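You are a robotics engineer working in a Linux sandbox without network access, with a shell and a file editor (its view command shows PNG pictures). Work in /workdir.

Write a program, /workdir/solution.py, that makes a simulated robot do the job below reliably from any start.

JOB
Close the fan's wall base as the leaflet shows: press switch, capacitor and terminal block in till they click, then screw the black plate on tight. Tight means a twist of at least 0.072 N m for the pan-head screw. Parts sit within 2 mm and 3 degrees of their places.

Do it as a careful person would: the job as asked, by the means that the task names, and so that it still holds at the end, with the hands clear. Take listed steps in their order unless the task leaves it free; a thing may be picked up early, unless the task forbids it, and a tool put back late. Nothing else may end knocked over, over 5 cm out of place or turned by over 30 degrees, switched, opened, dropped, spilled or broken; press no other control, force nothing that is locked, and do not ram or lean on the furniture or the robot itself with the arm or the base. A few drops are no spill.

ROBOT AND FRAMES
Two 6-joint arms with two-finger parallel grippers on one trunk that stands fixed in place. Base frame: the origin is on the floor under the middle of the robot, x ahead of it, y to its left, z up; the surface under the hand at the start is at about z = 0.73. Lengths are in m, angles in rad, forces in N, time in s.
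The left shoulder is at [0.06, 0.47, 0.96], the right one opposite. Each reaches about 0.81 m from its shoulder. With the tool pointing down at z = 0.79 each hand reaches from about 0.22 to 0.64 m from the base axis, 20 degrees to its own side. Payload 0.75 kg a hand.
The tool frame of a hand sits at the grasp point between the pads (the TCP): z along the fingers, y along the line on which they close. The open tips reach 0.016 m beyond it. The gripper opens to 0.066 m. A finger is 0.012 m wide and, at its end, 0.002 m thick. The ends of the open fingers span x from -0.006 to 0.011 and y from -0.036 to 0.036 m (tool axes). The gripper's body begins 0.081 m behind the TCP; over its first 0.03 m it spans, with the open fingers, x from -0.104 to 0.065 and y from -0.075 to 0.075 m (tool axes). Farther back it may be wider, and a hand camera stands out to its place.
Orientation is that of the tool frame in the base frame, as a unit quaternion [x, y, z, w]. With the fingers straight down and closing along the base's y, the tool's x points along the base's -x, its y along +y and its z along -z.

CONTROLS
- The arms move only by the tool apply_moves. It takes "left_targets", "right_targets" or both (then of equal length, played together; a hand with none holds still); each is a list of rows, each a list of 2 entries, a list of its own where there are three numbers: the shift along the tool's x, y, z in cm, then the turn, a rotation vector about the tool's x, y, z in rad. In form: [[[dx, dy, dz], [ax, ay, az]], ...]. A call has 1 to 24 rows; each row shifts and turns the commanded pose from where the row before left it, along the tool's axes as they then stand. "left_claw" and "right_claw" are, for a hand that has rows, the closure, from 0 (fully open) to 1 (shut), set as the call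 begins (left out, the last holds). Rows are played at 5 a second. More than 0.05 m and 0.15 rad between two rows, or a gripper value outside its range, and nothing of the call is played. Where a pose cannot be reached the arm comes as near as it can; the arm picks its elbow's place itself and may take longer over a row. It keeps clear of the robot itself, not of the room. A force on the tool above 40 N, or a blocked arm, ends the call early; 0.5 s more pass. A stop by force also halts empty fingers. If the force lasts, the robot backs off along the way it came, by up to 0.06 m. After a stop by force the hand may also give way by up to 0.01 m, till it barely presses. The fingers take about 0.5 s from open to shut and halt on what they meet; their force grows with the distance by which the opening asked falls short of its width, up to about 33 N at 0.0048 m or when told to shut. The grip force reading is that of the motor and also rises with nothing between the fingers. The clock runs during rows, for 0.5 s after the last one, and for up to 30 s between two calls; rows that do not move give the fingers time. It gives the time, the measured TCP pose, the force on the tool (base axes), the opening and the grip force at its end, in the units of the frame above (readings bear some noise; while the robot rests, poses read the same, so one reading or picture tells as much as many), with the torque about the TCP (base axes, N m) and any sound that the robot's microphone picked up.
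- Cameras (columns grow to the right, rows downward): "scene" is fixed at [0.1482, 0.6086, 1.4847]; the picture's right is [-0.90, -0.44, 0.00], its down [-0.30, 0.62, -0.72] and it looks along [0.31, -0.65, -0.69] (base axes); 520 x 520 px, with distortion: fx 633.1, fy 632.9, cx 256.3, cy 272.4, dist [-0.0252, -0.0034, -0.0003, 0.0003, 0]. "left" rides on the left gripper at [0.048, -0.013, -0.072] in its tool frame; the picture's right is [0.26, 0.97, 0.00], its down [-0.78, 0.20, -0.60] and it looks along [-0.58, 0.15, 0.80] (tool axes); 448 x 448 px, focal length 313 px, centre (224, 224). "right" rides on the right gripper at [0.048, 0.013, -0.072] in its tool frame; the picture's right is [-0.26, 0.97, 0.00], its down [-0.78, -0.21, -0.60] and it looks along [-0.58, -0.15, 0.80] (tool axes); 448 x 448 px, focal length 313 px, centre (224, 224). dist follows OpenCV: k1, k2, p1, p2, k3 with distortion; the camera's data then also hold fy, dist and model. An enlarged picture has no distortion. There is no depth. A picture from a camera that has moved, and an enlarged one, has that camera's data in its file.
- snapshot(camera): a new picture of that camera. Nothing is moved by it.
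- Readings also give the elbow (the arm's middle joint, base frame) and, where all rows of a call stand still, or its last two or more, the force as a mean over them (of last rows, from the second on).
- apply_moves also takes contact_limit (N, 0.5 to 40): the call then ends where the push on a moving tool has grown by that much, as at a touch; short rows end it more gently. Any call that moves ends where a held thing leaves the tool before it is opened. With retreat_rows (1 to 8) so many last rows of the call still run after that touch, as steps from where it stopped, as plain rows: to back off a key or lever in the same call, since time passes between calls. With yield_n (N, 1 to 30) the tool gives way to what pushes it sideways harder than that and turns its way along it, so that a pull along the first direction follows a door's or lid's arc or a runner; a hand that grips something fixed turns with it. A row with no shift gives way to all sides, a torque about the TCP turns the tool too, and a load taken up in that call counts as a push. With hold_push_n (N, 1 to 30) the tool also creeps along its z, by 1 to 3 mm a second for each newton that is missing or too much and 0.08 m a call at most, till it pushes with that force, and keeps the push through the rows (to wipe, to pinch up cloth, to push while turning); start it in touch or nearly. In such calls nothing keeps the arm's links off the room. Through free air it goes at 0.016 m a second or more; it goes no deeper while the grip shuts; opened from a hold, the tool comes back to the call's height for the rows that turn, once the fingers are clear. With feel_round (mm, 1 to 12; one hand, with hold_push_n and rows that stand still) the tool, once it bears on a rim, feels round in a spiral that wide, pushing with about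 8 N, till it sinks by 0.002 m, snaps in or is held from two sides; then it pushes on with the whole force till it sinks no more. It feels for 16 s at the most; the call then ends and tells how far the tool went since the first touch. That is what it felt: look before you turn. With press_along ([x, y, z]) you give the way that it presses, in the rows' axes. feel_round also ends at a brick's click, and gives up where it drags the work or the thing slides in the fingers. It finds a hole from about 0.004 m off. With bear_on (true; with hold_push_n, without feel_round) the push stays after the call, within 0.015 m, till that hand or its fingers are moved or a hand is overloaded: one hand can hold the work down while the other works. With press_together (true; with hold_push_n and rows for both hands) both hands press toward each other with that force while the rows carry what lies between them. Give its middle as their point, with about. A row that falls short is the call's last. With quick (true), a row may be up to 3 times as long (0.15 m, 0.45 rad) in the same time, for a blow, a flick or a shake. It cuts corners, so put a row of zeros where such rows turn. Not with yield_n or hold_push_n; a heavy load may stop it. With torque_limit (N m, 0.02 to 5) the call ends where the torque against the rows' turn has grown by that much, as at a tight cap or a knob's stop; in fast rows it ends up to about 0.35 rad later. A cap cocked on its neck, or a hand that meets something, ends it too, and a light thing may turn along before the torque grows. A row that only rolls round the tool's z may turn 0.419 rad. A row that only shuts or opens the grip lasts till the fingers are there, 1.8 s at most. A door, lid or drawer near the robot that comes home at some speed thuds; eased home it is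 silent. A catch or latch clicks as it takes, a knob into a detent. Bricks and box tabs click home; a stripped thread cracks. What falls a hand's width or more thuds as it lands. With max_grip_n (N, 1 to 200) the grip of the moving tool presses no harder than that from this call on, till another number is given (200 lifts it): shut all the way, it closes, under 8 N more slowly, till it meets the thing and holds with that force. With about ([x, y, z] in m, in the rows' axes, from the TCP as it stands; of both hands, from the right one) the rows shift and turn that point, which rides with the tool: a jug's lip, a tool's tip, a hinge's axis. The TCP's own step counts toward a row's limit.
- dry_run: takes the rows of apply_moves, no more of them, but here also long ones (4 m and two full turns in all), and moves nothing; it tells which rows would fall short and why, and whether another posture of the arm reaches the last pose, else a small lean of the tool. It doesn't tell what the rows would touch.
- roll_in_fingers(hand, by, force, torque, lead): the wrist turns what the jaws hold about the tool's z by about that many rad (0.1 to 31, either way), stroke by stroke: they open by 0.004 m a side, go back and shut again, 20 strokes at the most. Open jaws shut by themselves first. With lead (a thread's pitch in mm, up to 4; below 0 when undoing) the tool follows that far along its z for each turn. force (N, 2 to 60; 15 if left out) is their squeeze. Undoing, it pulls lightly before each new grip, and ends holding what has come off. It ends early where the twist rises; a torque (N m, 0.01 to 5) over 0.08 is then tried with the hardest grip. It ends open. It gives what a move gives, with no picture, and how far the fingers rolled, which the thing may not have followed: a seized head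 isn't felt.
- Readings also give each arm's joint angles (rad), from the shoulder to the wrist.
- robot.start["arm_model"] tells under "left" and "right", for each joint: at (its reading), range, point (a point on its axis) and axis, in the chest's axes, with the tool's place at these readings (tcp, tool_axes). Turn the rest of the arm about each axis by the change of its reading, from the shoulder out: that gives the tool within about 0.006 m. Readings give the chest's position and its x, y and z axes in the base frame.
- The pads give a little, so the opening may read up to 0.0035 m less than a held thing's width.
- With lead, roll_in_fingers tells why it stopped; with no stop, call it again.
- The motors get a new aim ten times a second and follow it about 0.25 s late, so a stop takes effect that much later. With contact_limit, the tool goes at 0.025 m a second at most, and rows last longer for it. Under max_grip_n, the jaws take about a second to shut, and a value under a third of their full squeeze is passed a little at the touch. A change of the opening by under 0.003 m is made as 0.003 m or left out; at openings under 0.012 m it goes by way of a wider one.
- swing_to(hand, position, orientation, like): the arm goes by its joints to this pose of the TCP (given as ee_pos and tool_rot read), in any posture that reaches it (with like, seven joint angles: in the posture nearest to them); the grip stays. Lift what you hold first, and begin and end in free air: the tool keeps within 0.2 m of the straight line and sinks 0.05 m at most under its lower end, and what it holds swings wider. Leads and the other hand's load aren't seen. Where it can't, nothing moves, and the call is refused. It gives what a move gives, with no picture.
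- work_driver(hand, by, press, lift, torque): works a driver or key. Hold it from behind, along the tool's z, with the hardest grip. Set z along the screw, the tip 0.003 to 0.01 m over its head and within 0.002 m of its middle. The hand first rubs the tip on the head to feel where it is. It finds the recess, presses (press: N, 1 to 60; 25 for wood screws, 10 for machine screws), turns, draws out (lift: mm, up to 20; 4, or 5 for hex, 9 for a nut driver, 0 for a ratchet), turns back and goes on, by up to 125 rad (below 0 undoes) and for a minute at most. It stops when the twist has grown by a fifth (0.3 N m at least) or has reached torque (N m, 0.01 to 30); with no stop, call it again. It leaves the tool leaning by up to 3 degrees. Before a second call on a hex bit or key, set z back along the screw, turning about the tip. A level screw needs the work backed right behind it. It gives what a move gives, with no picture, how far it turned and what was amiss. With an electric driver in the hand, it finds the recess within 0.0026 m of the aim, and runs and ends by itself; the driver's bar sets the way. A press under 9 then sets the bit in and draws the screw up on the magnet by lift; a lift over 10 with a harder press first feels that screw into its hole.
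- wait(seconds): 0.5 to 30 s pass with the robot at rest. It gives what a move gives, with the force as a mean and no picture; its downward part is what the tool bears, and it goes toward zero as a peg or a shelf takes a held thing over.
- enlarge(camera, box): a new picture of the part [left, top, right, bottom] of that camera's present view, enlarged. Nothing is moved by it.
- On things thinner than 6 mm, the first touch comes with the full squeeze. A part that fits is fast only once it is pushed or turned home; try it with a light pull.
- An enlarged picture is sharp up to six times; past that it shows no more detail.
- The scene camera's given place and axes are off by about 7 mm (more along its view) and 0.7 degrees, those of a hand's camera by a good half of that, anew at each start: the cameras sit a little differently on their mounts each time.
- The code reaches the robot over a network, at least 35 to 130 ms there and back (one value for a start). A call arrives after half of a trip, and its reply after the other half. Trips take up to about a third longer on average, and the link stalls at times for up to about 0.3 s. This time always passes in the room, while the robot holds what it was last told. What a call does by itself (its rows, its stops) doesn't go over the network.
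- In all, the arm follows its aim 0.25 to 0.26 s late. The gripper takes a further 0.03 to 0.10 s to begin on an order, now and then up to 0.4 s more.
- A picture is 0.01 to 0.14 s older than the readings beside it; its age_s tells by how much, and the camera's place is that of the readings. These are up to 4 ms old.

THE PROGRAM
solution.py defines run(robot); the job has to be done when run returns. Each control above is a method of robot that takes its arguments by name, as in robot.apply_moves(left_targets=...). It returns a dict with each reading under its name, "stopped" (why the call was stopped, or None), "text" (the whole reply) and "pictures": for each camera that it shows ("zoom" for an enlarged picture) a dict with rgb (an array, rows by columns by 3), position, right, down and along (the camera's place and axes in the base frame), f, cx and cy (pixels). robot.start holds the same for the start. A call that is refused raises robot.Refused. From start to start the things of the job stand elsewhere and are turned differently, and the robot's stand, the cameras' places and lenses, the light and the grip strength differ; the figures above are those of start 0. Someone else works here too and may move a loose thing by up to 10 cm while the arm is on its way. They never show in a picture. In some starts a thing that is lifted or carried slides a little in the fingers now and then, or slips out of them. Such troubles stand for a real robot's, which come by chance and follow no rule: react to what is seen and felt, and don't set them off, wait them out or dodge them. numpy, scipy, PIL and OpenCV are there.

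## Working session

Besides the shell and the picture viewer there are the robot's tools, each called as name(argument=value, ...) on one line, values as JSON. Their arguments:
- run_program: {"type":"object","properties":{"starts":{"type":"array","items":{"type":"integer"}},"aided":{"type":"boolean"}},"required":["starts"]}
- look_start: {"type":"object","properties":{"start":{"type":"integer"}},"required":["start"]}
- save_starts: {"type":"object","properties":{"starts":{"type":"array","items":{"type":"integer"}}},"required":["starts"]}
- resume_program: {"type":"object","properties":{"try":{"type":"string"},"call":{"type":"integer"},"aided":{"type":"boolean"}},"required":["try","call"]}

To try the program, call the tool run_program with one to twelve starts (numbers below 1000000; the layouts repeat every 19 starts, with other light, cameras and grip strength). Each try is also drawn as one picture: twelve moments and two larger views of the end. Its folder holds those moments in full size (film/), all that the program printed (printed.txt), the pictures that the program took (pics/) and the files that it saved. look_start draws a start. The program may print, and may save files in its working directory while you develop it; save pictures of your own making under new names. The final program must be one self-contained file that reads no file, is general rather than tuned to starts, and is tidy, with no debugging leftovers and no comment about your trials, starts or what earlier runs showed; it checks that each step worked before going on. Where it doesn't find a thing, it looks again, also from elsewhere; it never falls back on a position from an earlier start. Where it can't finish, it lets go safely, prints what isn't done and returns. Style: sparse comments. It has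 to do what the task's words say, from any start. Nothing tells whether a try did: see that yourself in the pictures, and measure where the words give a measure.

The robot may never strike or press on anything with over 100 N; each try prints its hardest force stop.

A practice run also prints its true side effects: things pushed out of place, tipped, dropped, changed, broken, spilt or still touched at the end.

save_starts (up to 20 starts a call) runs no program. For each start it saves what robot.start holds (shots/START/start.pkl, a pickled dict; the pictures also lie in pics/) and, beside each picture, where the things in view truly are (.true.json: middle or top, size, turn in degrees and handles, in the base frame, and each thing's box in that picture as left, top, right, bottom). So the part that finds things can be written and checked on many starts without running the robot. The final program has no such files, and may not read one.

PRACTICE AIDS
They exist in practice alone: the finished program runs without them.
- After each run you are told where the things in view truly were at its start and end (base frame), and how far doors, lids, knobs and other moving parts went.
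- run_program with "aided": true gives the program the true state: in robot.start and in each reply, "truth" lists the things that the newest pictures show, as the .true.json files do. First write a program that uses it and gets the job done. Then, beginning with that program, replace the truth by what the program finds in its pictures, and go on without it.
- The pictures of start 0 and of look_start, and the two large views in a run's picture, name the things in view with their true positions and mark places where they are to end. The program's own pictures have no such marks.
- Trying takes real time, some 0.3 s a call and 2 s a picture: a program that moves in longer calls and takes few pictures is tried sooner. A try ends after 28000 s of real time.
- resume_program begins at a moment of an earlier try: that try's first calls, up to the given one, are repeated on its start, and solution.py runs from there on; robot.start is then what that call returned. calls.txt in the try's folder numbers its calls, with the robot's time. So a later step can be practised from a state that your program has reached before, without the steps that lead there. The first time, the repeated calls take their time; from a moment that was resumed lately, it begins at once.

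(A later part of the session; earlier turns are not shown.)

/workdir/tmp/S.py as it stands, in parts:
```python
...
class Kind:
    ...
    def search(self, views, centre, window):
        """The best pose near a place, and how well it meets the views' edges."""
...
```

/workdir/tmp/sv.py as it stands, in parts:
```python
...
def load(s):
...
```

run_program(starts=[112,113,114,115,116,117,118,119,120,121,122,123], aided=false)

```text
start 112: the program ran to its end; ended at 2505 s after 1582 calls; force stops 0; side effects: none; picture: runs/070_start112/film.png
truly, at the start (base frame, m): black hanger plate middle [0.484, -0.336, 0.748], turned -179.0 degrees; rotary switch block middle [0.568, 0.147, 0.761], turned -90.0 degrees; plug-in capacitor middle [0.597, 0.236, 0.746], turned -161.0 degrees; terminal block middle [0.571, 0.307, 0.75], turned -90.0 degrees; pan-head screw middle [0.401, 0.166, 0.733], turned 87.0 degrees; pan-head screw middle [0.543, 0.303, 0.743], turned 12.0 degrees; open base housing middle [0.513, -0.054, 0.769], turned -90.0 degrees; cradle board middle [0.513, -0.058, 0.749], turned -90.0 degrees; wall base leaflet middle [0.746, -0.106, 0.863], turned -95.0 degrees
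truly, at the end (base frame, m): black hanger plate middle [0.494, -0.038, 0.796], turned -88.0 degrees; rotary switch block middle [0.491, 0.022, 0.763], turned -179.0 degrees; plug-in capacitor middle [0.493, -0.033, 0.772], turned 91.0 degrees; terminal block middle [0.496, -0.087, 0.771], turned 92.0 degrees; pan-head screw middle [0.476, -0.137, 0.787], turned 162.0 degrees; pan-head screw middle [0.447, 0.051, 0.787], turned 65.0 degrees; pan-head screw middle [0.533, 0.055, 0.787], turned -161.0 degrees; pan-head screw middle [0.52, -0.136, 0.787], turned 91.0 degrees; green screwdriver middle [0.42, 0.25, 0.754], turned -88.0 degrees; yellow t-shirt middle [0.729, -0.453, 0.765], its own corners (two of the hem, then the upper outer ends) [[0.81, -0.458, 0.732], [0.734, -0.476, 0.731], [0.713, -0.355, 0.731], [0.79, -0.526, 0.733]], the middle of its top edge [0.637, -0.4, 0.732], 17% lying open
truly, parts that move: brown spares box left lid wing turns from 90 (shut) to 0 (open) degrees: 0 at the start, 0 to 0 on the way, 0 at the end; brown spares box lid turns from 90 (shut) to 0 (open) degrees: 0 at the start, 0 to 0 on the way, 0 at the end; brown spares box right lid wing turns from 90 (shut) to 0 (open) degrees: 0 at the start, 0 to 0 on the way, 0 at the end
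Screw 1 held a twist of 0.093 N m: tight
Screw 2 held a twist of 0.127 N m: tight
Screw 3 held a twist of 0.153 N m: tight
Screw 4 held a twist of 0.126 N m: tight

start 113: the program ran to its end; ended at 2961 s after 1902 calls; force stops 0; side effects: none; picture: runs/070_start113/film.png
truly, at the start (base frame, m): black hanger plate middle [0.421, -0.428, 0.748], turned 154.0 degrees; rotary switch block middle [0.49, 0.022, 0.756], turned 122.0 degrees; plug-in capacitor middle [0.495, 0.15, 0.746], turned -139.0 degrees; terminal block middle [0.571, 0.131, 0.742], turned 86.0 degrees; pan-head screw middle [0.486, 0.083, 0.742], turned 2.0 degrees; pan-head screw middle [0.484, 0.221, 0.742], turned 0.0 degrees; pan-head screw middle [0.565, 0.036, 0.738], turned -17.0 degrees; pan-head screw middle [0.551, -0.011, 0.742], turned 107.0 degrees; green screwdriver middle [0.401, 0.147, 0.754], turned -90.0 degrees; open base housing middle [0.463, -0.154, 0.769], turned -90.0 degrees; cradle board middle [0.463, -0.158, 0.749], turned -90.0 degrees; wall base leaflet middle [0.689, -0.147, 0.863], turned -90.0 degrees
truly, at the end (base frame, m): black hanger plate middle [0.457, -0.145, 0.796], turned -89.0 degrees; pan-head screw middle [0.437, -0.244, 0.787], turned 93.0 degrees; pan-head screw middle [0.413, -0.054, 0.787], turned 86.0 degrees; pan-head screw middle [0.481, -0.243, 0.787], turned -84.0 degrees; pan-head screw middle [0.499, -0.053, 0.787], turned 43.0 degrees; green screwdriver middle [0.39, 0.144, 0.754], turned -89.0 degrees; open base housing middle [0.458, -0.156, 0.769], turned -89.0 degrees; cradle board middle [0.457, -0.16, 0.749], turned -89.0 degrees; yellow t-shirt middle [0.68, -0.553, 0.765], its own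 corners (two of the hem, then the upper outer ends) [[0.76, -0.557, 0.732], [0.684, -0.576, 0.731], [0.663, -0.454, 0.731], [0.74, -0.626, 0.733]], the middle of its top edge [0.588, -0.5, 0.732], 17% lying open
pressing in the capacitor: the capacitor does not click home
Screw 1 held a twist of 0.135 N m: tight
Screw 2 held a twist of 0.100 N m: tight
Screw 3 held a twist of 0.149 N m: tight
Screw 4 held a twist of 0.107 N m: tight

start 114: the program ran to its end; ended at 2912 s after 1864 calls; force stops 0; side effects: none; picture: runs/070_start114/film.png
truly, at the start (base frame, m): black hanger plate middle [0.481, -0.304, 0.748], turned 176.0 degrees; rotary switch block middle [0.593, 0.128, 0.756], turned -18.0 degrees; plug-in capacitor middle [0.463, 0.116, 0.746], turned -152.0 degrees; terminal block middle [0.591, 0.313, 0.747], turned -136.0 degrees; pan-head screw middle [0.542, 0.237, 0.743], turned -41.0 degrees; pan-head screw middle [0.523, 0.325, 0.743], turned -135.0 degrees; pan-head screw middle [0.412, 0.254, 0.733], turned -167.0 degrees; pan-head screw middle [0.6, 0.2, 0.743], turned 2.0 degrees; open base housing middle [0.513, -0.054, 0.769], turned -90.0 degrees; cradle board middle [0.513, -0.058, 0.749], turned -90.0 degrees; green screwdriver middle [0.451, 0.247, 0.754], turned -90.0 degrees; wall base leaflet middle [0.746, -0.083, 0.863], turned -91.0 degrees
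truly, at the end (base frame, m): black hanger plate middle [0.494, -0.035, 0.796], turned -88.0 degrees; rotary switch block middle [0.492, 0.026, 0.763], turned 93.0 degrees; plug-in capacitor middle [0.493, -0.028, 0.772], turned 91.0 degrees; terminal block middle [0.495, -0.082, 0.771], turned -88.0 degrees; pan-head screw middle [0.475, -0.133, 0.787], turned 94.0 degrees; pan-head screw middle [0.534, 0.059, 0.787], turned 45.0 degrees; pan-head screw middle [0.448, 0.056, 0.787], turned -90.0 degrees; green screwdriver middle [0.422, 0.254, 0.754], turned -88.0 degrees; yellow t-shirt middle [0.729, -0.453, 0.765], its own corners (two of the hem, then the upper outer ends) [[0.81, -0.458, 0.732], [0.734, -0.476, 0.731], [0.713, -0.355, 0.731], [0.79, -0.526, 0.733]], the middle of its top edge [0.637, -0.4, 0.732], 17% lying open
pressing in the capacitor: the capacitor has shifted in the fingers
Screw 1 held a twist of 0.150 N m: tight
Screw 2 held a twist of 0.123 N m: tight
Screw 3 held a twist of 0.048 N m: not shown to be tight
Screw 4 held a twist of 0.141 N m: tight

start 115: the program ran to its end; ended at 2720 s after 1667 calls; force stops 0; side effects: none; picture: runs/070_start115/film.png
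truly, at the start (base frame, m): black hanger plate middle [0.4, -0.345, 0.748], turned 130.0 degrees; rotary switch block middle [0.531, 0.114, 0.756], turned 178.0 degrees; plug-in capacitor middle [0.477, 0.317, 0.746], turned 98.0 degrees; terminal block middle [0.358, 0.087, 0.744], turned -63.0 degrees; pan-head screw middle [0.564, 0.213, 0.738], turned 8.0 degrees; pan-head screw middle [0.561, 0.185, 0.733], turned 155.0 degrees; pan-head screw middle [0.485, 0.145, 0.742], turned 144.0 degrees; pan-head screw middle [0.494, 0.258, 0.742], turned 90.0 degrees; green screwdriver middle [0.401, 0.247, 0.754], turned -90.0 degrees; open base housing middle [0.463, -0.054, 0.769], turned -90.0 degrees; cradle board middle [0.463, -0.058, 0.749], turned -90.0 degrees; blue shorts middle [0.702, 0.333, 0.763], its own corners (two of the hem, then the upper outer ends) [[0.754, 0.324, 0.731], [0.749, 0.441, 0.731], [0.641, 0.456, 0.733], [0.614, 0.306, 0.733]], the middle of its top edge [0.685, 0.411, 0.731], 18% lying open
truly, at the end (base frame, m): black hanger plate middle [0.441, -0.032, 0.796], turned -89.0 degrees; rotary switch block middle [0.44, 0.028, 0.763], turned -179.0 degrees; plug-in capacitor middle [0.441, -0.026, 0.772], turned -89.0 degrees; terminal block middle [0.442, -0.08, 0.771], turned 90.0 degrees; pan-head screw middle [0.396, 0.059, 0.787], turned 83.0 degrees; pan-head screw middle [0.482, 0.06, 0.787], turned 73.0 degrees; pan-head screw middle [0.42, -0.131, 0.787], turned 145.0 degrees; pan-head screw middle [0.464, -0.13, 0.787], turned 169.0 degrees; green screwdriver middle [0.375, 0.256, 0.754], turned -89.0 degrees; yellow t-shirt middle [0.679, -0.453, 0.765], its own corners (two of the hem, then the upper outer ends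) [[0.76, -0.457, 0.732], [0.684, -0.476, 0.731], [0.663, -0.354, 0.731], [0.74, -0.526, 0.733]], the middle of its top edge [0.588, -0.4, 0.732], 17% lying open; blue shorts middle [0.702, 0.333, 0.763], its own corners (two of the hem, then the upper outer ends) [[0.754, 0.324, 0.731], [0.749, 0.441, 0.731], [0.641, 0.456, 0.733], [0.614, 0.306, 0.733]], the middle of its top edge [0.685, 0.411, 0.731], 18% lying open; open base housing middle [0.441, -0.043, 0.769], turned -89.0 degrees
Screw 1 held a twist of 0.147 N m: tight
Screw 2 held a twist of 0.084 N m: tight
Screw 3 held a twist of 0.102 N m: tight
Screw 4 held a twist of 0.108 N m: tight

start 116: the program ran to its end; ended at 2657 s after 1602 calls; force stops 0; side effects: none; picture: runs/070_start116/film.png
truly, at the start (base frame, m): black hanger plate middle [0.424, -0.445, 0.748], turned -4.0 degrees; rotary switch block middle [0.61, 0.014, 0.756], turned 20.0 degrees; plug-in capacitor middle [0.571, 0.077, 0.751], turned -90.0 degrees; terminal block middle [0.544, 0.158, 0.747], turned -69.0 degrees; pan-head screw middle [0.502, 0.162, 0.742], turned -54.0 degrees; pan-head screw middle [0.537, 0.051, 0.742], turned 66.0 degrees; pan-head screw middle [0.562, 0.036, 0.742], turned -102.0 degrees; pan-head screw middle [0.41, 0.102, 0.737], turned 179.0 degrees; green screwdriver middle [0.451, 0.097, 0.754], turned -90.0 degrees; open base housing middle [0.513, -0.204, 0.769], turned -90.0 degrees; cradle board middle [0.513, -0.208, 0.749], turned -90.0 degrees
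truly, at the end (base frame, m): black hanger plate middle [0.506, -0.195, 0.796], turned -88.0 degrees; rotary switch block middle [0.504, -0.135, 0.763], turned 92.0 degrees; plug-in capacitor middle [0.506, -0.189, 0.772], turned 92.0 degrees; terminal block middle [0.509, -0.243, 0.771], turned 93.0 degrees; pan-head screw middle [0.459, -0.105, 0.787], turned 102.0 degrees; pan-head screw middle [0.489, -0.294, 0.787], turned 87.0 degrees; pan-head screw middle [0.545, -0.101, 0.787], turned 109.0 degrees; pan-head screw middle [0.533, -0.292, 0.787], turned -21.0 degrees; open base housing middle [0.507, -0.206, 0.769], turned -87.0 degrees; cradle board middle [0.506, -0.209, 0.749], turned -87.0 degrees; green screwdriver middle [0.43, 0.092, 0.754], turned -87.0 degrees
Screw 1 held a twist of 0.105 N m: tight
Screw 2 held a twist of 0.134 N m: tight
Screw 3 held a twist of 0.126 N m: tight
Screw 4 held a twist of 0.102 N m: tight

start 117: the program ran to its end; ended at 2571 s after 1573 calls; force stops 0; side effects: none; picture: runs/070_start117/film.png
truly, at the start (base frame, m): black hanger plate middle [0.406, -0.423, 0.748], turned -153.0 degrees; rotary switch block middle [0.562, 0.085, 0.756], turned 0.0 degrees; plug-in capacitor middle [0.475, 0.285, 0.746], turned 158.0 degrees; terminal block middle [0.531, 0.195, 0.747], turned -61.0 degrees; pan-head screw middle [0.563, 0.146, 0.733], turned 26.0 degrees; pan-head screw middle [0.486, 0.217, 0.742], turned -67.0 degrees; pan-head screw middle [0.374, 0.062, 0.742], turned -156.0 degrees; pan-head screw middle [0.352, 0.038, 0.733], turned -18.0 degrees; green screwdriver middle [0.401, 0.197, 0.754], turned -90.0 degrees; open base housing middle [0.463, -0.104, 0.769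], turned -90.0 degrees; cradle board middle [0.463, -0.108, 0.749], turned -90.0 degrees
truly, at the end (base frame, m): black hanger plate middle [0.446, -0.084, 0.796], turned -89.0 degrees; pan-head screw middle [0.426, -0.182, 0.787], turned 17.0 degrees; pan-head screw middle [0.487, 0.01, 0.787], turned 57.0 degrees; pan-head screw middle [0.401, 0.008, 0.787], turned 53.0 degrees; pan-head screw middle [0.47, -0.181, 0.787], turned -51.0 degrees; green screwdriver middle [0.378, 0.206, 0.754], turned -89.0 degrees; open base housing middle [0.446, -0.094, 0.769], turned -89.0 degrees; cradle board middle [0.445, -0.098, 0.749], turned -89.0 degrees; yellow t-shirt middle [0.679, -0.503, 0.765], its own corners (two of the hem, then the upper outer ends) [[0.76, -0.508, 0.732], [0.684, -0.526, 0.731], [0.663, -0.405, 0.731], [0.74, -0.576, 0.733]], the middle of its top edge [0.587, -0.45, 0.732], 17% lying open; blue shorts middle [0.702, 0.283, 0.763], its own corners (two of the hem, then the upper outer ends) [[0.754, 0.274, 0.731], [0.749, 0.391, 0.731], [0.641, 0.405, 0.733], [0.614, 0.256, 0.733]], the middle of its top edge [0.686, 0.361, 0.731], 18% lying open
Screw 1 held a twist of 0.089 N m: tight
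Screw 2 held a twist of 0.076 N m: tight
Screw 3 held a twist of 0.100 N m: tight
Screw 4 held a twist of 0.140 N m: tight

start 118: the program ran to its end; ended at 3106 s after 1970 calls; force stops 0; side effects: none; picture: runs/070_start118/film.png
truly, at the start (base frame, m): black hanger plate middle [0.453, -0.48, 0.748], turned -105.0 degrees; rotary switch block middle [0.535, 0.052, 0.761], turned -117.0 degrees; plug-in capacitor middle [0.549, 0.179, 0.746], turned -123.0 degrees; terminal block middle [0.469, 0.218, 0.747], turned -166.0 degrees; pan-head screw middle [0.407, 0.019, 0.742], turned -69.0 degrees; pan-head screw middle [0.356, -0.01, 0.733], turned -27.0 degrees; pan-head screw middle [0.552, 0.24, 0.742], turned 70.0 degrees; pan-head screw middle [0.521, 0.244, 0.742], turned -113.0 degrees; green screwdriver middle [0.401, 0.147, 0.754], turned -90.0 degrees; open base housing middle [0.463, -0.154, 0.769], turned -90.0 degrees; cradle board middle [0.463, -0.158, 0.749], turned -90.0 degrees; wall base leaflet middle [0.688, -0.143, 0.863], turned -87.0 degrees
truly, at the end (base frame, m): black hanger plate middle [0.448, -0.136, 0.796], turned -86.0 degrees; rotary switch block middle [0.444, -0.076, 0.763], turned -176.0 degrees; plug-in capacitor middle [0.448, -0.13, 0.772], turned 95.0 degrees; terminal block middle [0.451, -0.184, 0.771], turned -87.0 degrees; pan-head screw middle [0.432, -0.235, 0.787], turned 52.0 degrees; pan-head screw middle [0.485, -0.042, 0.787], turned 169.0 degrees; pan-head screw middle [0.399, -0.047, 0.787], turned 72.0 degrees; pan-head screw middle [0.476, -0.233, 0.787], turned 78.0 degrees; green screwdriver middle [0.368, 0.151, 0.754], turned -87.0 degrees; open base housing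 middle [0.449, -0.147, 0.769], turned -87.0 degrees; cradle board middle [0.448, -0.15, 0.749], turned -87.0 degrees; yellow t-shirt middle [0.679, -0.553, 0.765], its own corners (two of the hem, then the upper outer ends) [[0.76, -0.558, 0.732], [0.684, -0.576, 0.731], [0.663, -0.455, 0.731], [0.74, -0.626, 0.733]], the middle of its top edge [0.587, -0.5, 0.732], 17% lying open
pressing in the terminal block: the terminal block does not click home
Screw 1 held a twist of 0.140 N m: tight
Screw 2 held a twist of 0.091 N m: tight
Screw 3 held a twist of 0.103 N m: tight
Screw 4 held a twist of 0.102 N m: tight

start 119: the program ran to its end; ended at 2842 s after 1703 calls; force stops 1, the hardest at 41 N; side effects: none; picture: runs/070_start119/film.png
truly, at the start (base frame, m): black hanger plate middle [0.456, -0.407, 0.748], turned -162.0 degrees; rotary switch block middle [0.552, 0.124, 0.756], turned 70.0 degrees; plug-in capacitor middle [0.554, 0.201, 0.746], turned 31.0 degrees; terminal block middle [0.608, 0.234, 0.747], turned 77.0 degrees; open base housing middle [0.513, -0.104, 0.769], turned -90.0 degrees; cradle board middle [0.513, -0.108, 0.749], turned -90.0 degrees; wall base leaflet middle [0.776, -0.147, 0.863], turned -88.0 degrees
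truly, at the end (base frame, m): black hanger plate middle [0.418, 0.033, 0.796], turned -94.0 degrees; pan-head screw middle [0.388, -0.063, 0.787], turned -29.0 degrees; pan-head screw middle [0.467, 0.121, 0.787], turned 87.0 degrees; pan-head screw middle [0.382, 0.128, 0.787], turned 79.0 degrees; pan-head screw middle [0.648, -0.064, 0.733], turned -73.0 degrees; green screwdriver middle [0.375, 0.327, 0.754], turned -94.0 degrees; open base housing middle [0.417, 0.022, 0.769], turned -94.0 degrees
pressing in the capacitor: a move was stopped: stopped in row 3 (left hand): the force on the tool passed its limit at 41 N (the readings are from after the stop); the commanded pose is now the measured one
fastening screw 2: a move was stopped: stopped in row 6 (left hand): the held thing left the tool; the commanded pose is now the measured one
fastening screw 4: the screw cannot be gripped where it lies
fastening screw 4: the screw cannot be gripped where it lies
fastening screw 4: the screw cannot be gripped where it lies
fastening screw 4: the screw cannot be gripped where it lies
fastening screw 4: the screw cannot be gripped where it lies
fastening screw 4: the screw cannot be gripped where it lies
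fastening screw 4: the screw cannot be gripped where it lies
fastening screw 4: the screw cannot be gripped where it lies
fastening screw 4: the screw cannot be gripped where it lies
fastening screw 4: the screw cannot be gripped where it lies
Not done: fastening screw 4, putting the board back
Screw 1 held a twist of 0.084 N m: tight
Screw 2 held a twist of 0.122 N m: tight
Screw 3 held a twist of 0.118 N m: tight

start 120: the program ran to its end; ended at 2751 s after 1666 calls; force stops 0; side effects: none; picture: runs/070_start120/film.png
truly, at the start (base frame, m): black hanger plate middle [0.463, -0.353, 0.748], turned -90.0 degrees; rotary switch block middle [0.469, 0.179, 0.759], turned -127.0 degrees; plug-in capacitor middle [0.407, 0.112, 0.746], turned -23.0 degrees; terminal block middle [0.474, 0.335, 0.747], turned 47.0 degrees; pan-head screw middle [0.534, 0.106, 0.742], turned 3.0 degrees; pan-head screw middle [0.564, 0.112, 0.733], turned 73.0 degrees; pan-head screw middle [0.577, 0.249, 0.733], turned -160.0 degrees; pan-head screw middle [0.357, 0.115, 0.733], turned 162.0 degrees; open base housing middle [0.463, -0.054, 0.769], turned -90.0 degrees; cradle board middle [0.463, -0.058, 0.749], turned -90.0 degrees; green screwdriver middle [0.401, 0.247, 0.754], turned -90.0 degrees; wall base leaflet middle [0.707, -0.024, 0.863], turned -84.0 degrees
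truly, at the end (base frame, m): black hanger plate middle [0.444, -0.033, 0.796], turned -88.0 degrees; plug-in capacitor middle [0.444, -0.027, 0.772], turned 91.0 degrees; terminal block middle [0.446, -0.081, 0.771], turned -88.0 degrees; pan-head screw middle [0.426, -0.132, 0.787], turned 69.0 degrees; pan-head screw middle [0.483, 0.06, 0.787], turned 39.0 degrees; pan-head screw middle [0.47, -0.13, 0.787], turned 127.0 degrees; pan-head screw middle [0.397, 0.057, 0.787], turned 145.0 degrees; green screwdriver middle [0.372, 0.254, 0.754], turned -88.0 degrees; yellow t-shirt middle [0.679, -0.453, 0.765], its own corners (two of the hem, then the upper outer ends) [[0.76, -0.458, 0.732], [0.684, -0.476, 0.731], [0.663, -0.355, 0.731], [0.74, -0.526, 0.733]], the middle of its top edge [0.587, -0.4, 0.732], 17% lying open; blue shorts middle [0.702, 0.333, 0.763], its own corners (two of the hem, then the upper outer ends) [[0.754, 0.324, 0.731], [0.749, 0.441, 0.731], [0.641, 0.455, 0.733], [0.614, 0.306, 0.733]], the middle of its top edge [0.686, 0.411, 0.731], 18% lying open
Screw 1 held a twist of 0.137 N m: tight
Screw 2 held a twist of 0.094 N m: tight
Screw 3 held a twist of 0.119 N m: tight
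Screw 4 held a twist of 0.094 N m: tight

start 121: the program ran to its end; ended at 2264 s after 1468 calls; force stops 0; side effects: none; picture: runs/070_start121/film.png
truly, at the start (base frame, m): black hanger plate middle [0.422, -0.358, 0.748], turned -124.0 degrees; rotary switch block middle [0.559, 0.131, 0.756], turned 12.0 degrees; plug-in capacitor middle [0.522, 0.193, 0.746], turned -27.0 degrees; terminal block middle [0.521, 0.307, 0.75], turned -90.0 degrees; pan-head screw middle [0.468, 0.343, 0.742], turned -59.0 degrees; pan-head screw middle [0.35, 0.191, 0.733], turned -4.0 degrees; pan-head screw middle [0.552, 0.281, 0.742], turned 84.0 degrees; pan-head screw middle [0.573, 0.229, 0.733], turned 79.0 degrees; green screwdriver middle [0.401, 0.247, 0.754], turned -90.0 degrees; open base housing middle [0.463, -0.054, 0.769], turned -90.0 degrees; cradle board middle [0.463, -0.058, 0.749], turned -90.0 degrees
truly, at the end (base frame, m): black hanger plate middle [0.442, -0.032, 0.796], turned -88.0 degrees; pan-head screw middle [0.466, -0.13, 0.787], turned 88.0 degrees; pan-head screw middle [0.396, 0.059, 0.787], turned 150.0 degrees; pan-head screw middle [0.482, 0.061, 0.787], turned 54.0 degrees; pan-head screw middle [0.422, -0.131, 0.787], turned 142.0 degrees; green screwdriver middle [0.372, 0.258, 0.754], turned -89.0 degrees; yellow t-shirt middle [0.679, -0.453, 0.765], its own corners (two of the hem, then the upper outer ends) [[0.76, -0.457, 0.732], [0.684, -0.476, 0.731], [0.663, -0.354, 0.731], [0.74, -0.526, 0.733]], the middle of its top edge [0.588, -0.4, 0.732], 17% lying open; blue shorts middle [0.702, 0.333, 0.763], its own corners (two of the hem, then the upper outer ends) [[0.754, 0.324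, 0.731], [0.749, 0.441, 0.731], [0.641, 0.456, 0.733], [0.614, 0.306, 0.733]], the middle of its top edge [0.685, 0.411, 0.731], 18% lying open
fastening screw 3: a move was stopped: stopped in row 3 (left hand): the held thing left the tool; the commanded pose is now the measured one
Screw 1 held a twist of 0.114 N m: tight
Screw 2 held a twist of 0.111 N m: tight
Screw 3 held a twist of 0.110 N m: tight
Screw 4 held a twist of 0.119 N m: tight

start 122: the program ran to its end; ended at 3081 s after 2010 calls; force stops 0; side effects: none; picture: runs/070_start122/film.png
truly, at the start (base frame, m): black hanger plate middle [0.478, -0.429, 0.748], turned -83.0 degrees; rotary switch block middle [0.582, 0.081, 0.747], turned 5.0 degrees; plug-in capacitor middle [0.468, 0.284, 0.746], turned -130.0 degrees; terminal block middle [0.521, 0.257, 0.75], turned -90.0 degrees; pan-head screw middle [0.566, 0.283, 0.733], turned 35.0 degrees; pan-head screw middle [0.575, 0.138, 0.734], turned 53.0 degrees; pan-head screw middle [0.362, 0.028, 0.733], turned -142.0 degrees; pan-head screw middle [0.582, 0.214, 0.733], turned -96.0 degrees; open base housing middle [0.463, -0.104, 0.769], turned -90.0 degrees; cradle board middle [0.463, -0.108, 0.749], turned -90.0 degrees; green screwdriver middle [0.401, 0.197, 0.754], turned -90.0 degrees; wall base leaflet middle [0.715, -0.076, 0.863], turned -85.0 degrees
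truly, at the end (base frame, m): black hanger plate middle [0.445, -0.088, 0.796], turned -90.0 degrees; pan-head screw middle [0.468, -0.186, 0.787], turned 31.0 degrees; pan-head screw middle [0.424, -0.186, 0.787], turned 164.0 degrees; pan-head screw middle [0.401, 0.003, 0.787], turned 16.0 degrees; pan-head screw middle [0.487, 0.004, 0.787], turned 106.0 degrees; green screwdriver middle [0.38, 0.201, 0.754], turned -89.0 degrees; open base housing middle [0.445, -0.099, 0.769], turned -89.0 degrees; cradle board middle [0.444, -0.103, 0.749], turned -89.0 degrees; yellow t-shirt middle [0.679, -0.503, 0.765], its own corners (two of the hem, then the upper outer ends) [[0.76, -0.508, 0.732], [0.684, -0.526, 0.731], [0.663, -0.405, 0.731], [0.74, -0.576, 0.733]], the middle of its top edge [0.587, -0.45, 0.732], 17% lying open; blue shorts middle [0.702, 0.283, 0.763], its own corners (two of the hem, then the upper outer ends) [[0.754, 0.274, 0.731], [0.749, 0.391, 0.731], [0.641, 0.406, 0.733], [0.614, 0.256, 0.733]], the middle of its top edge [0.686, 0.361, 0.731], 18% lying open
fastening screw 1: the left hand is blocked
Screw 1 held a twist of 0.100 N m: tight
Screw 2 held a twist of 0.111 N m: tight
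Screw 3 held a twist of 0.081 N m: tight
Screw 4 held a twist of 0.097 N m: tight

start 123: the program ran to its end; ended at 2834 s after 1734 calls; force stops 0; side effects: none; picture: runs/070_start123/film.png
truly, at the start (base frame, m): black hanger plate middle [0.463, -0.403, 0.748], turned -90.0 degrees; rotary switch block middle [0.518, 0.114, 0.761], turned -113.0 degrees; plug-in capacitor middle [0.563, 0.167, 0.745], turned 52.0 degrees; terminal block middle [0.52, 0.241, 0.747], turned -111.0 degrees; pan-head screw middle [0.4, 0.078, 0.742], turned 150.0 degrees; pan-head screw middle [0.359, 0.232, 0.738], turned 137.0 degrees; pan-head screw middle [0.488, 0.174, 0.742], turned 133.0 degrees; pan-head screw middle [0.447, 0.262, 0.742], turned 157.0 degrees; green screwdriver middle [0.401, 0.197, 0.754], turned -90.0 degrees; open base housing middle [0.463, -0.104, 0.769], turned -90.0 degrees; cradle board middle [0.463, -0.108, 0.749], turned -90.0 degrees; wall base leaflet middle [0.706, -0.099, 0.863], turned -86.0 degrees
truly, at the end (base frame, m): black hanger plate middle [0.447, -0.087, 0.796], turned -89.0 degrees; terminal block middle [0.447, -0.135, 0.771], turned -89.0 degrees; pan-head screw middle [0.402, 0.005, 0.787], turned 62.0 degrees; pan-head screw middle [0.47, -0.184, 0.787], turned 3.0 degrees; pan-head screw middle [0.426, -0.185, 0.787], turned 68.0 degrees; pan-head screw middle [0.488, 0.006, 0.787], turned 56.0 degrees; green screwdriver middle [0.379, 0.203, 0.754], turned -89.0 degrees; open base housing middle [0.447, -0.097, 0.769], turned -89.0 degrees; cradle board middle [0.446, -0.101, 0.749], turned -89.0 degrees; yellow t-shirt middle [0.679, -0.503, 0.765], its own corners (two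 of the hem, then the upper outer ends) [[0.76, -0.508, 0.732], [0.684, -0.526, 0.731], [0.663, -0.405, 0.731], [0.74, -0.576, 0.733]], the middle of its top edge [0.587, -0.45, 0.732], 17% lying open; blue shorts middle [0.702, 0.283, 0.763], its own corners (two of the hem, then the upper outer ends) [[0.754, 0.274, 0.731], [0.749, 0.391, 0.731], [0.641, 0.405, 0.733], [0.614, 0.256, 0.733]], the middle of its top edge [0.686, 0.361, 0.731], 18% lying open
pressing in the capacitor: the capacitor has shifted in the fingers
Screw 1 held a twist of 0.075 N m: tight
Screw 2 held a twist of 0.112 N m: tight
Screw 3 held a twist of 0.097 N m: tight
Screw 4 held a twist of 0.087 N m: tight
```

```bash
cd /workdir; ls runs/070_start119 runs/070_start119/film; ls runs/070_start119/pics | wc -l; head -5 runs/070_start119/calls.txt; grep -v "apply_moves$\|snapshot$\|enlarge$\|swing_to$\|wait$" runs/070_start119/calls.txt | head; ls runs/070_start119/pics | head -20
```

```text
runs/070_start119:
calls.txt
film
film.png
pics
printed.txt
solution.py

runs/070_start119/film:
00_0s.png
01_73s.png
02_136s.png
03_268s.png
04_522s.png
05_721s.png
06_990s.png
07_1227s.png
08_1677s.png
09_2289s.png
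10_2540s.png
11_2842s.png
832
1 1.9 s swing_to
2 3.3 s swing_to
3 8.5 s apply_moves
4 8.6 s snapshot
5 11.5 s apply_moves
000_left.json
000_left.png
000_right.json
000_right.png
000_scene.json
000_scene.png
005_right.json
005_right.png
007_right.json
007_right.png
008_zoom.json
008_zoom.png
011_right.json
011_right.png
012_zoom.json
012_zoom.png
019_right.json
019_right.png
020_zoom.json
020_zoom.png
```

View /workdir/runs/070_start119/film.png

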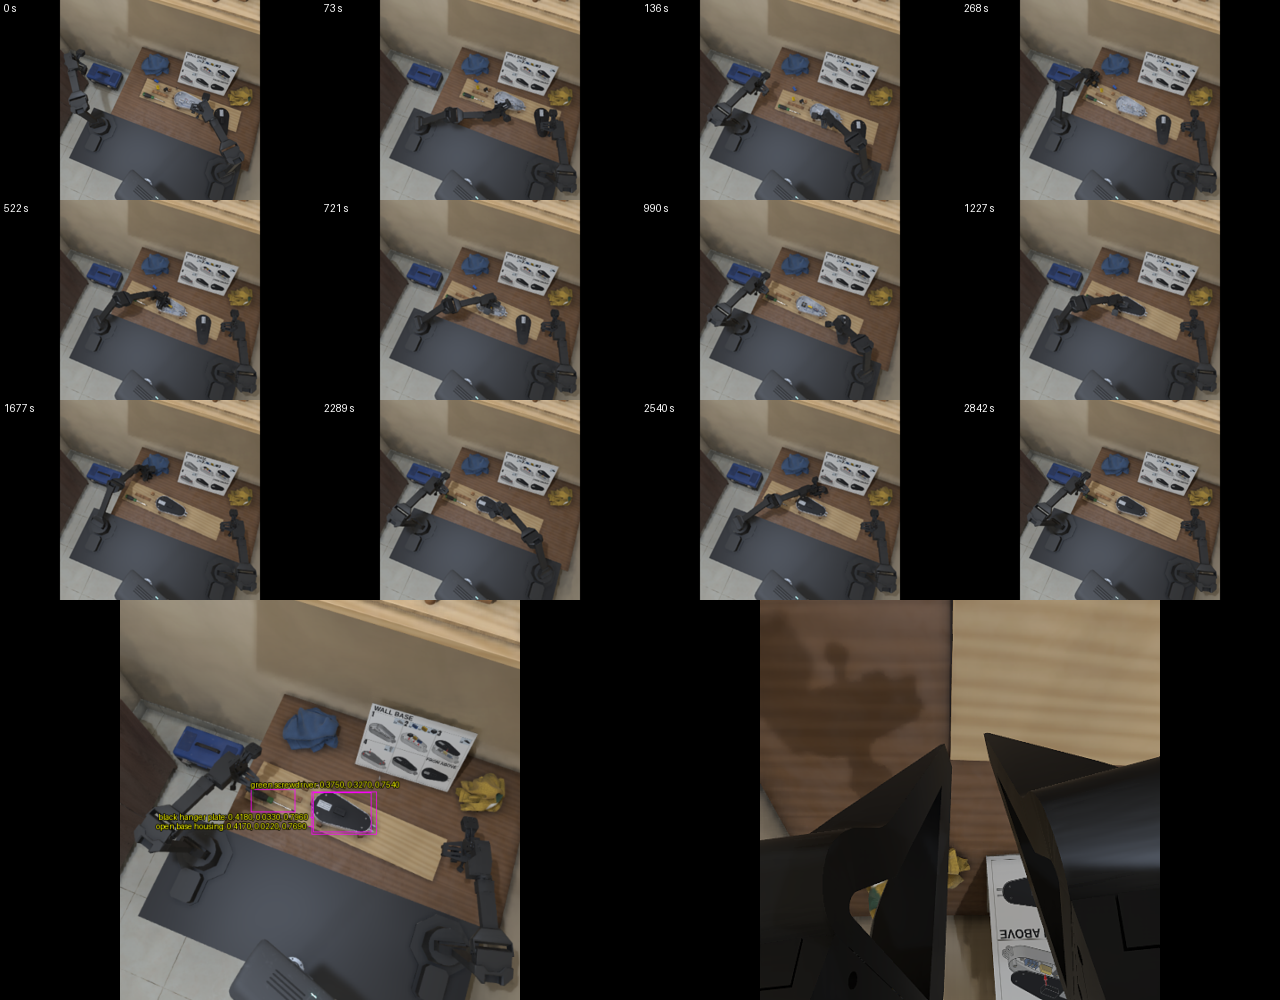

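```bash
cd /workdir; cat runs/070_start119/pics/008_zoom.json; cat > tmp/t78.py <<'E'
import json,glob,sys,numpy as np,cv2,re
run=sys.argv[1]; P=[np.array(eval(a)) for a in sys.argv[2:]]
fs=sorted(glob.glob(f'/workdir/runs/{run}/pics/*.json'),key=lambda f:int(re.search(r'/(\d+)_',f[f.rindex('/'):]).group(1)))
for f in fs:
    d=json.load(open(f))
    if 'position' not in d: continue
    p=np.array(d['position']); R=np.array([d['right'],d['down'],d['along']])
    out=[]
    for x in P:
        v=R@(x-p); uv=d['f']*v[:2]/v[2]+(d['cx'],d['cy'])
        out.append(uv.round() if v[2]>0 and (uv>0).all() and (uv<448).all() and d['f']/v[2]>1000 else None)
    if any(o is not None for o in out): print(f.split('/')[-1],int(d['f']),out)
E
python tmp/t78.py 070_start119 "(.61,.05,.735)" "(.64,-.055,.735)" | head -70
```

```text
{"position": [0.503, -0.0981, 1.1371], "right": [0.999, -0.002, 0.0464], "down": [-0.0069, -0.9944, 0.1047], "along": [0.0458, -0.105, -0.9934], "f": 673.8, "cx": 247.7, "cy": 299.4, "age_s": 0.136}005_right.json 312 [array([367.,  65.]), array([362., 187.])]
008_zoom.json 673 [None, array([446., 155.])]
011_right.json 312 [array([306.,  58.]), None]
012_zoom.json 497 [array([366.,  14.]), array([417., 182.])]
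019_right.json 312 [array([ 48., 128.]), None]
020_zoom.json 446 [None, array([141.,  93.])]
023_right.json 312 [None, array([ 82., 192.])]
024_zoom.json 452 [array([102., 332.]), array([ 29., 220.])]
027_zoom.json 409 [array([341., 280.]), array([231., 342.])]
030_right.json 312 [array([367.,  58.]), array([369., 196.])]
031_zoom.json 372 [array([403.,  68.]), array([405., 233.])]
039_zoom.json 667 [None, array([ 76., 384.])]
041_left.json 312 [array([ 84., 315.]), None]
042_zoom.json 507 [array([  9., 424.]), array([ 11., 247.])]
048_left.json 312 [array([ 64., 105.]), None]
049_zoom.json 446 [array([ 6., 99.]), array([174.,  92.])]
052_left.json 312 [None, array([325., 106.])]
053_zoom.json 446 [None, array([382., 105.])]
055_left.json 312 [array([390., 311.]), None]
056_zoom.json 412 [None, array([292., 361.])]
060_left.json 312 [array([ 42., 350.]), array([ 46., 207.])]
061_zoom.json 370 [array([ 20., 414.]), array([ 24., 244.])]
079_right.json 312 [array([ 69., 305.]), None]
112_left.json 312 [array([ 37., 317.]), None]
117_zoom.json 446 [array([260., 431.]), array([148., 423.])]
138_left.json 312 [array([217., 122.]), None]
145_zoom.json 1844 [array([270., 388.]), None]
311_zoom.json 745 [array([265., 214.]), array([241., 233.])]
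397_left.json 312 [array([ 11., 265.]), None]
408_zoom.json 1148 [array([270., 318.]), None]
591_right.json 312 [array([410., 239.]), array([412., 353.])]
638_right.json 312 [array([406., 312.]), None]
641_right.json 312 [array([419., 121.]), None]
892_zoom.json 1709 [array([175., 366.]), None]
895_zoom.json 1668 [array([305., 170.]), None]
898_zoom.json 1844 [array([251., 306.]), None]
903_zoom.json 1709 [array([ 86., 128.]), None]
949_left.json 312 [array([ 35., 317.]), None]
952_zoom.json 1709 [array([233., 356.]), None]
955_zoom.json 1668 [array([307., 210.]), None]
958_zoom.json 1844 [array([228., 326.]), None]
960_left.json 312 [array([215., 204.]), array([284.,  81.])]
961_zoom.json 1844 [None, array([163., 296.])]
968_zoom.json 1844 [None, array([255., 325.])]
971_zoom.json 1668 [None, array([359.,  99.])]
974_zoom.json 1844 [None, array([341., 216.])]
978_zoom.json 1844 [None, array([ 56., 248.])]
980_zoom.json 1844 [None, array([122.,  52.])]
983_left.json 312 [array([187., 334.]), array([223., 195.])]
984_zoom.json 1844 [None, array([202., 310.])]
988_zoom.json 1844 [None, array([299., 339.])]
990_left.json 312 [array([ 74., 228.]), array([101.,  98.])]
991_zoom.json 1844 [None, array([156., 300.])]
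994_zoom.json 1844 [None, array([275., 348.])]
1000_left.json 312 [array([256., 127.]), array([327.,   2.])]
1004_left.json 312 [array([210.,  53.]), None]
1302_zoom.json 1844 [array([391., 327.]), None]
1525_left.json 312 [array([156., 317.]), array([215., 216.])]
1526_zoom.json 1844 [None, array([188., 290.])]
1535_left.json 312 [array([ 73., 227.]), array([100.,  93.])]
1536_zoom.json 1844 [None, array([179., 311.])]
1541_zoom.json 1844 [None, array([279., 350.])]
1545_left.json 312 [array([253., 132.]), array([322.,  10.])]
1549_left.json 312 [array([211.,  57.]), None]
1565_left.json 312 [array([46., 29.]), None]
1569_left.json 312 [array([420.,  61.]), None]
1612_left.json 312 [array([239., 342.]), array([236., 223.])]
1613_zoom.json 1844 [None, array([233., 295.])]
1615_zoom.json 1844 [None, array([304., 290.])]
1622_zoom.json 1844 [None, array([221., 304.])]
```

```bash
cd /workdir; cat > tmp/pv.py <<'E'
import sys,cv2,numpy as np,glob,os
run=sys.argv[1]; ims=[]; k=int(os.environ.get('S',300))
for n in sys.argv[2:]:
    f=glob.glob(f'/workdir/runs/{run}/pics/{int(n):03d}_*.png')[0]; im=cv2.resize(cv2.imread(f),(k,k),interpolation=cv2.INTER_AREA)
    im=(255*(im/255.)**.75).astype(np.uint8); cv2.putText(im,n,(4,18),0,.6,(0,255,255),2); ims.append(im)
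C=int(os.environ.get('C',4))
while len(ims)%C: ims.append(ims[0]*0)
cv2.imwrite('/workdir/tmp/out.png',np.vstack([np.hstack(ims[i:i+C]) for i in range(0,len(ims),C)]))
E
C=5 S=280 python tmp/pv.py 070_start119 145 892 895 898 903 952 960 961 968 971 974 978 980 1525 1613; sed -n 900,912p runs/070_start119/calls.txt; cat runs/070_start119/printed.txt | head -3
```

```text
900 1560.4 s enlarge
901 1560.7 s enlarge
902 1561.1 s enlarge
903 1564.3 s apply_moves
904 1564.3 s enlarge
905 1570.1 s apply_moves
906 1572.7 s apply_moves
907 1572.8 s enlarge
908 1578.7 s apply_moves
909 1579.9 s apply_moves
910 1579.9 s enlarge
911 1586.8 s apply_moves
912 1591.6 s apply_moves
pressing in the capacitor: a move was stopped: stopped in row 3 (left hand): the force on the tool passed its limit at 41 N (the readings are from after the stop); the commanded pose is now the measured one
fastening screw 2: a move was stopped: stopped in row 6 (left hand): the held thing left the tool; the commanded pose is now the measured one
fastening screw 4: the screw cannot be gripped where it lies
```

View /workdir/tmp/out.png

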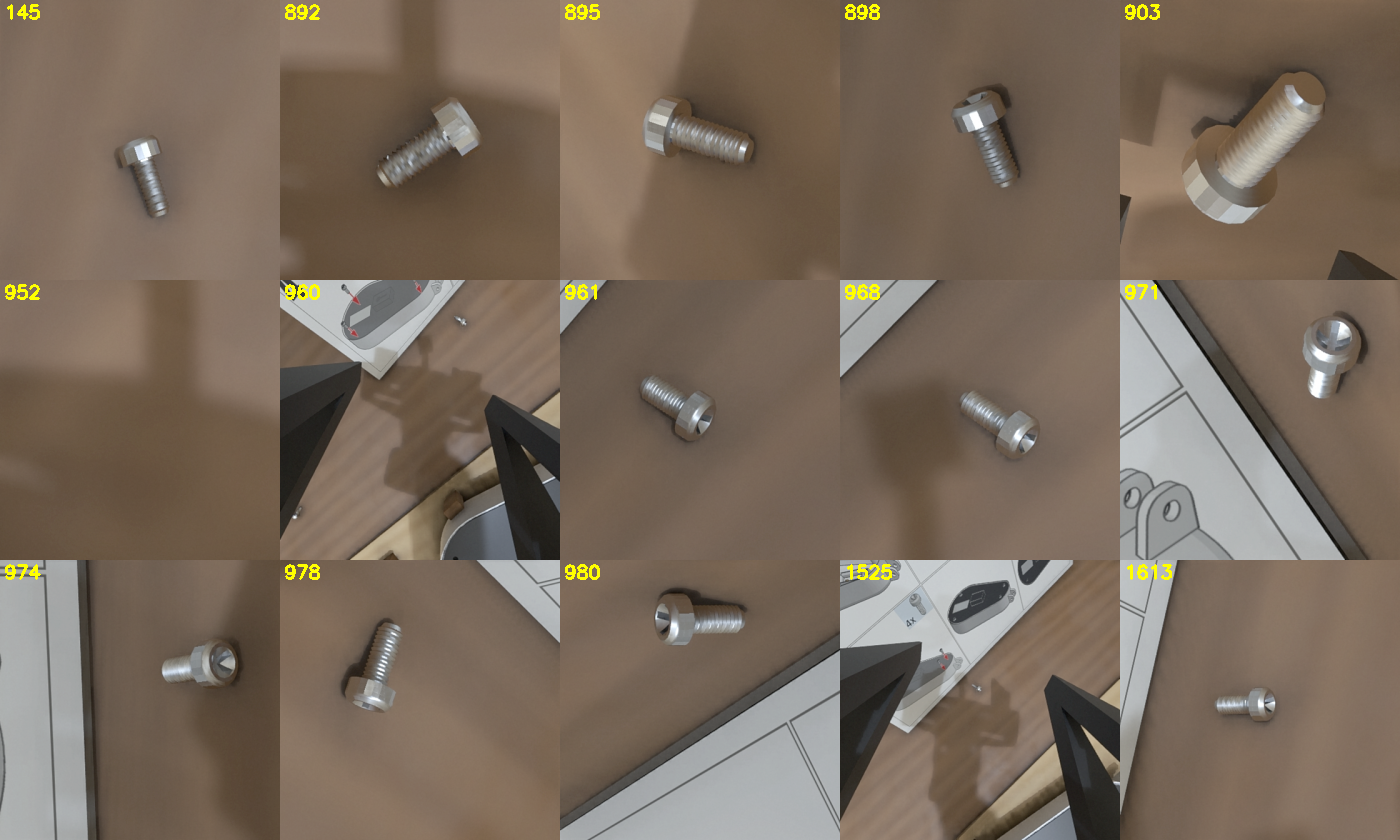

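```bash
cd /workdir; ls runs/070_start119/pics/9[0-5]*.png | xargs -n1 basename | tr '\n' ' '; echo; sed -n 905,965p runs/070_start119/calls.txt | tr '\n' ';'; echo; for n in 903 949; do cat runs/070_start119/pics/${n}_*.json; echo; done; grep -a -B14 "left the tool" runs/068_start40/out.txt | head -40 | cut -c1-220
```

```text
903_zoom.png 949_left.png 950_zoom.png 952_zoom.png 955_zoom.png 958_zoom.png 
905 1570.1 s apply_moves;906 1572.7 s apply_moves;907 1572.8 s enlarge;908 1578.7 s apply_moves;909 1579.9 s apply_moves;910 1579.9 s enlarge;911 1586.8 s apply_moves;912 1591.6 s apply_moves;913 1591.7 s enlarge;914 1596.9 s apply_moves;915 1597.0 s enlarge;916 1604.2 s apply_moves;917 1607.6 s apply_moves;918 1607.7 s snapshot;919 1607.9 s enlarge;920 1608.3 s enlarge;921 1608.7 s enlarge;922 1609.1 s enlarge;923 1609.5 s enlarge;924 1612.8 s apply_moves;925 1612.9 s snapshot;926 1613.1 s enlarge;927 1613.4 s enlarge;928 1613.9 s enlarge;929 1614.3 s enlarge;930 1614.7 s enlarge;931 1615.0 s enlarge;932 1615.4 s enlarge;933 1615.9 s enlarge;934 1618.9 s apply_moves;935 1618.9 s snapshot;936 1619.2 s enlarge;937 1619.6 s enlarge;938 1622.8 s apply_moves;939 1622.9 s snapshot;940 1623.2 s enlarge;941 1623.5 s enlarge;942 1623.9 s enlarge;943 1624.2 s enlarge;944 1627.3 s apply_moves;945 1627.4 s enlarge;946 1633.0 s apply_moves;947 1635.0 s apply_moves;948 1635.1 s enlarge;949 1640.7 s apply_moves;950 1640.8 s enlarge;951 1642.8 s swing_to;952 1648.7 s apply_moves;953 1651.6 s apply_moves;954 1653.0 s apply_moves;955 1653.1 s enlarge;956 1654.2 s wait;957 1655.6 s apply_moves;958 1657.4 s apply_moves;959 1658.6 s apply_moves;960 1659.8 s apply_moves;961 1661.2 s apply_moves;962 1662.6 s apply_moves;963 1663.8 s apply_moves;964 1664.8 s apply_moves;965 1666.4 s apply_moves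;
{"position": [0.5461, 0.0943, 0.7857], "right": [0.4516, 0.8726, -0.1858], "down": [0.3103, 0.0415, 0.9498], "along": [0.8366, -0.4866, -0.252], "f": 1709.0, "cx": 92.9, "cy": 715.7, "age_s": 0.129}
{"position": [0.4165, 0.0377, 1.0229], "right": [-0.8665, 0.4973, 0.043], "down": [0.4991, 0.8634, 0.0741], "along": [-0.0003, 0.0857, -0.9963], "f": 312.8, "cx": 224.0, "cy": 224.0, "age_s": 0.125}
register right 0 unsure 1.0 share 0.98 odd 1.8
plate seat [0.37 0.17 0.45 0.06 2.28 0.49] share 0.81 heights 0.3 0.6
=== DONE 6 laying the plate on cpu 4 rss 216 plate [426, 35, 796] y-93 t0; block [429, 95, 763] y86 t0; capacitor [426, 41, 772] y86 t0; block [423, -13, 771] y-93 t0; screw [438, 389, 742] y-57 t78; screw [466, 277, 742
checkpoint s07 call 516 time 860.2
=== STEP 7 fastening screw 1 call 516 time 860.2
locate screw [335.41 100.21 733.47] [-0.18  0.95  0.25] share 0.84 likeness 1.38 sure inf <screw 6mm tilt 77>
grounded 2.607 -0.312
plan screw direct -1.00 chosen -0.20 here -1.00 last 1.00 lean 167 [0.52 0.38 0.74 1.36 0.   0.  ]
pinch
pregrasp [-0.52 -0.25 -0.2 ] share 0.89
settle 1 off 0.6
alight 0.5 [-0.17  0.74 -0.5 ]
grip 2.9 of 17.0 [-0.31  0.29  0.59]
lay aside [ 0.51  0.39  0.76  0.89  2.21 -0.38] 0.873
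  [537 apply_moves t=899] stopped in row 16 (left hand): the held thing left the tool; the commanded pose is now the measured one
stop left [ 0.88  0.39  1.99 -0.43  0.76  0.96] [ 0.2 -0.3  0. ] [0.35 0.2  0.81 0.31 2.85 0.21] apart 390 room 45
TROUBLE fastening screw 1 : a move was stopped: stopped in row 16 (left hand): the held thing left the tool; the commanded pose is now the measured one call 538 
```

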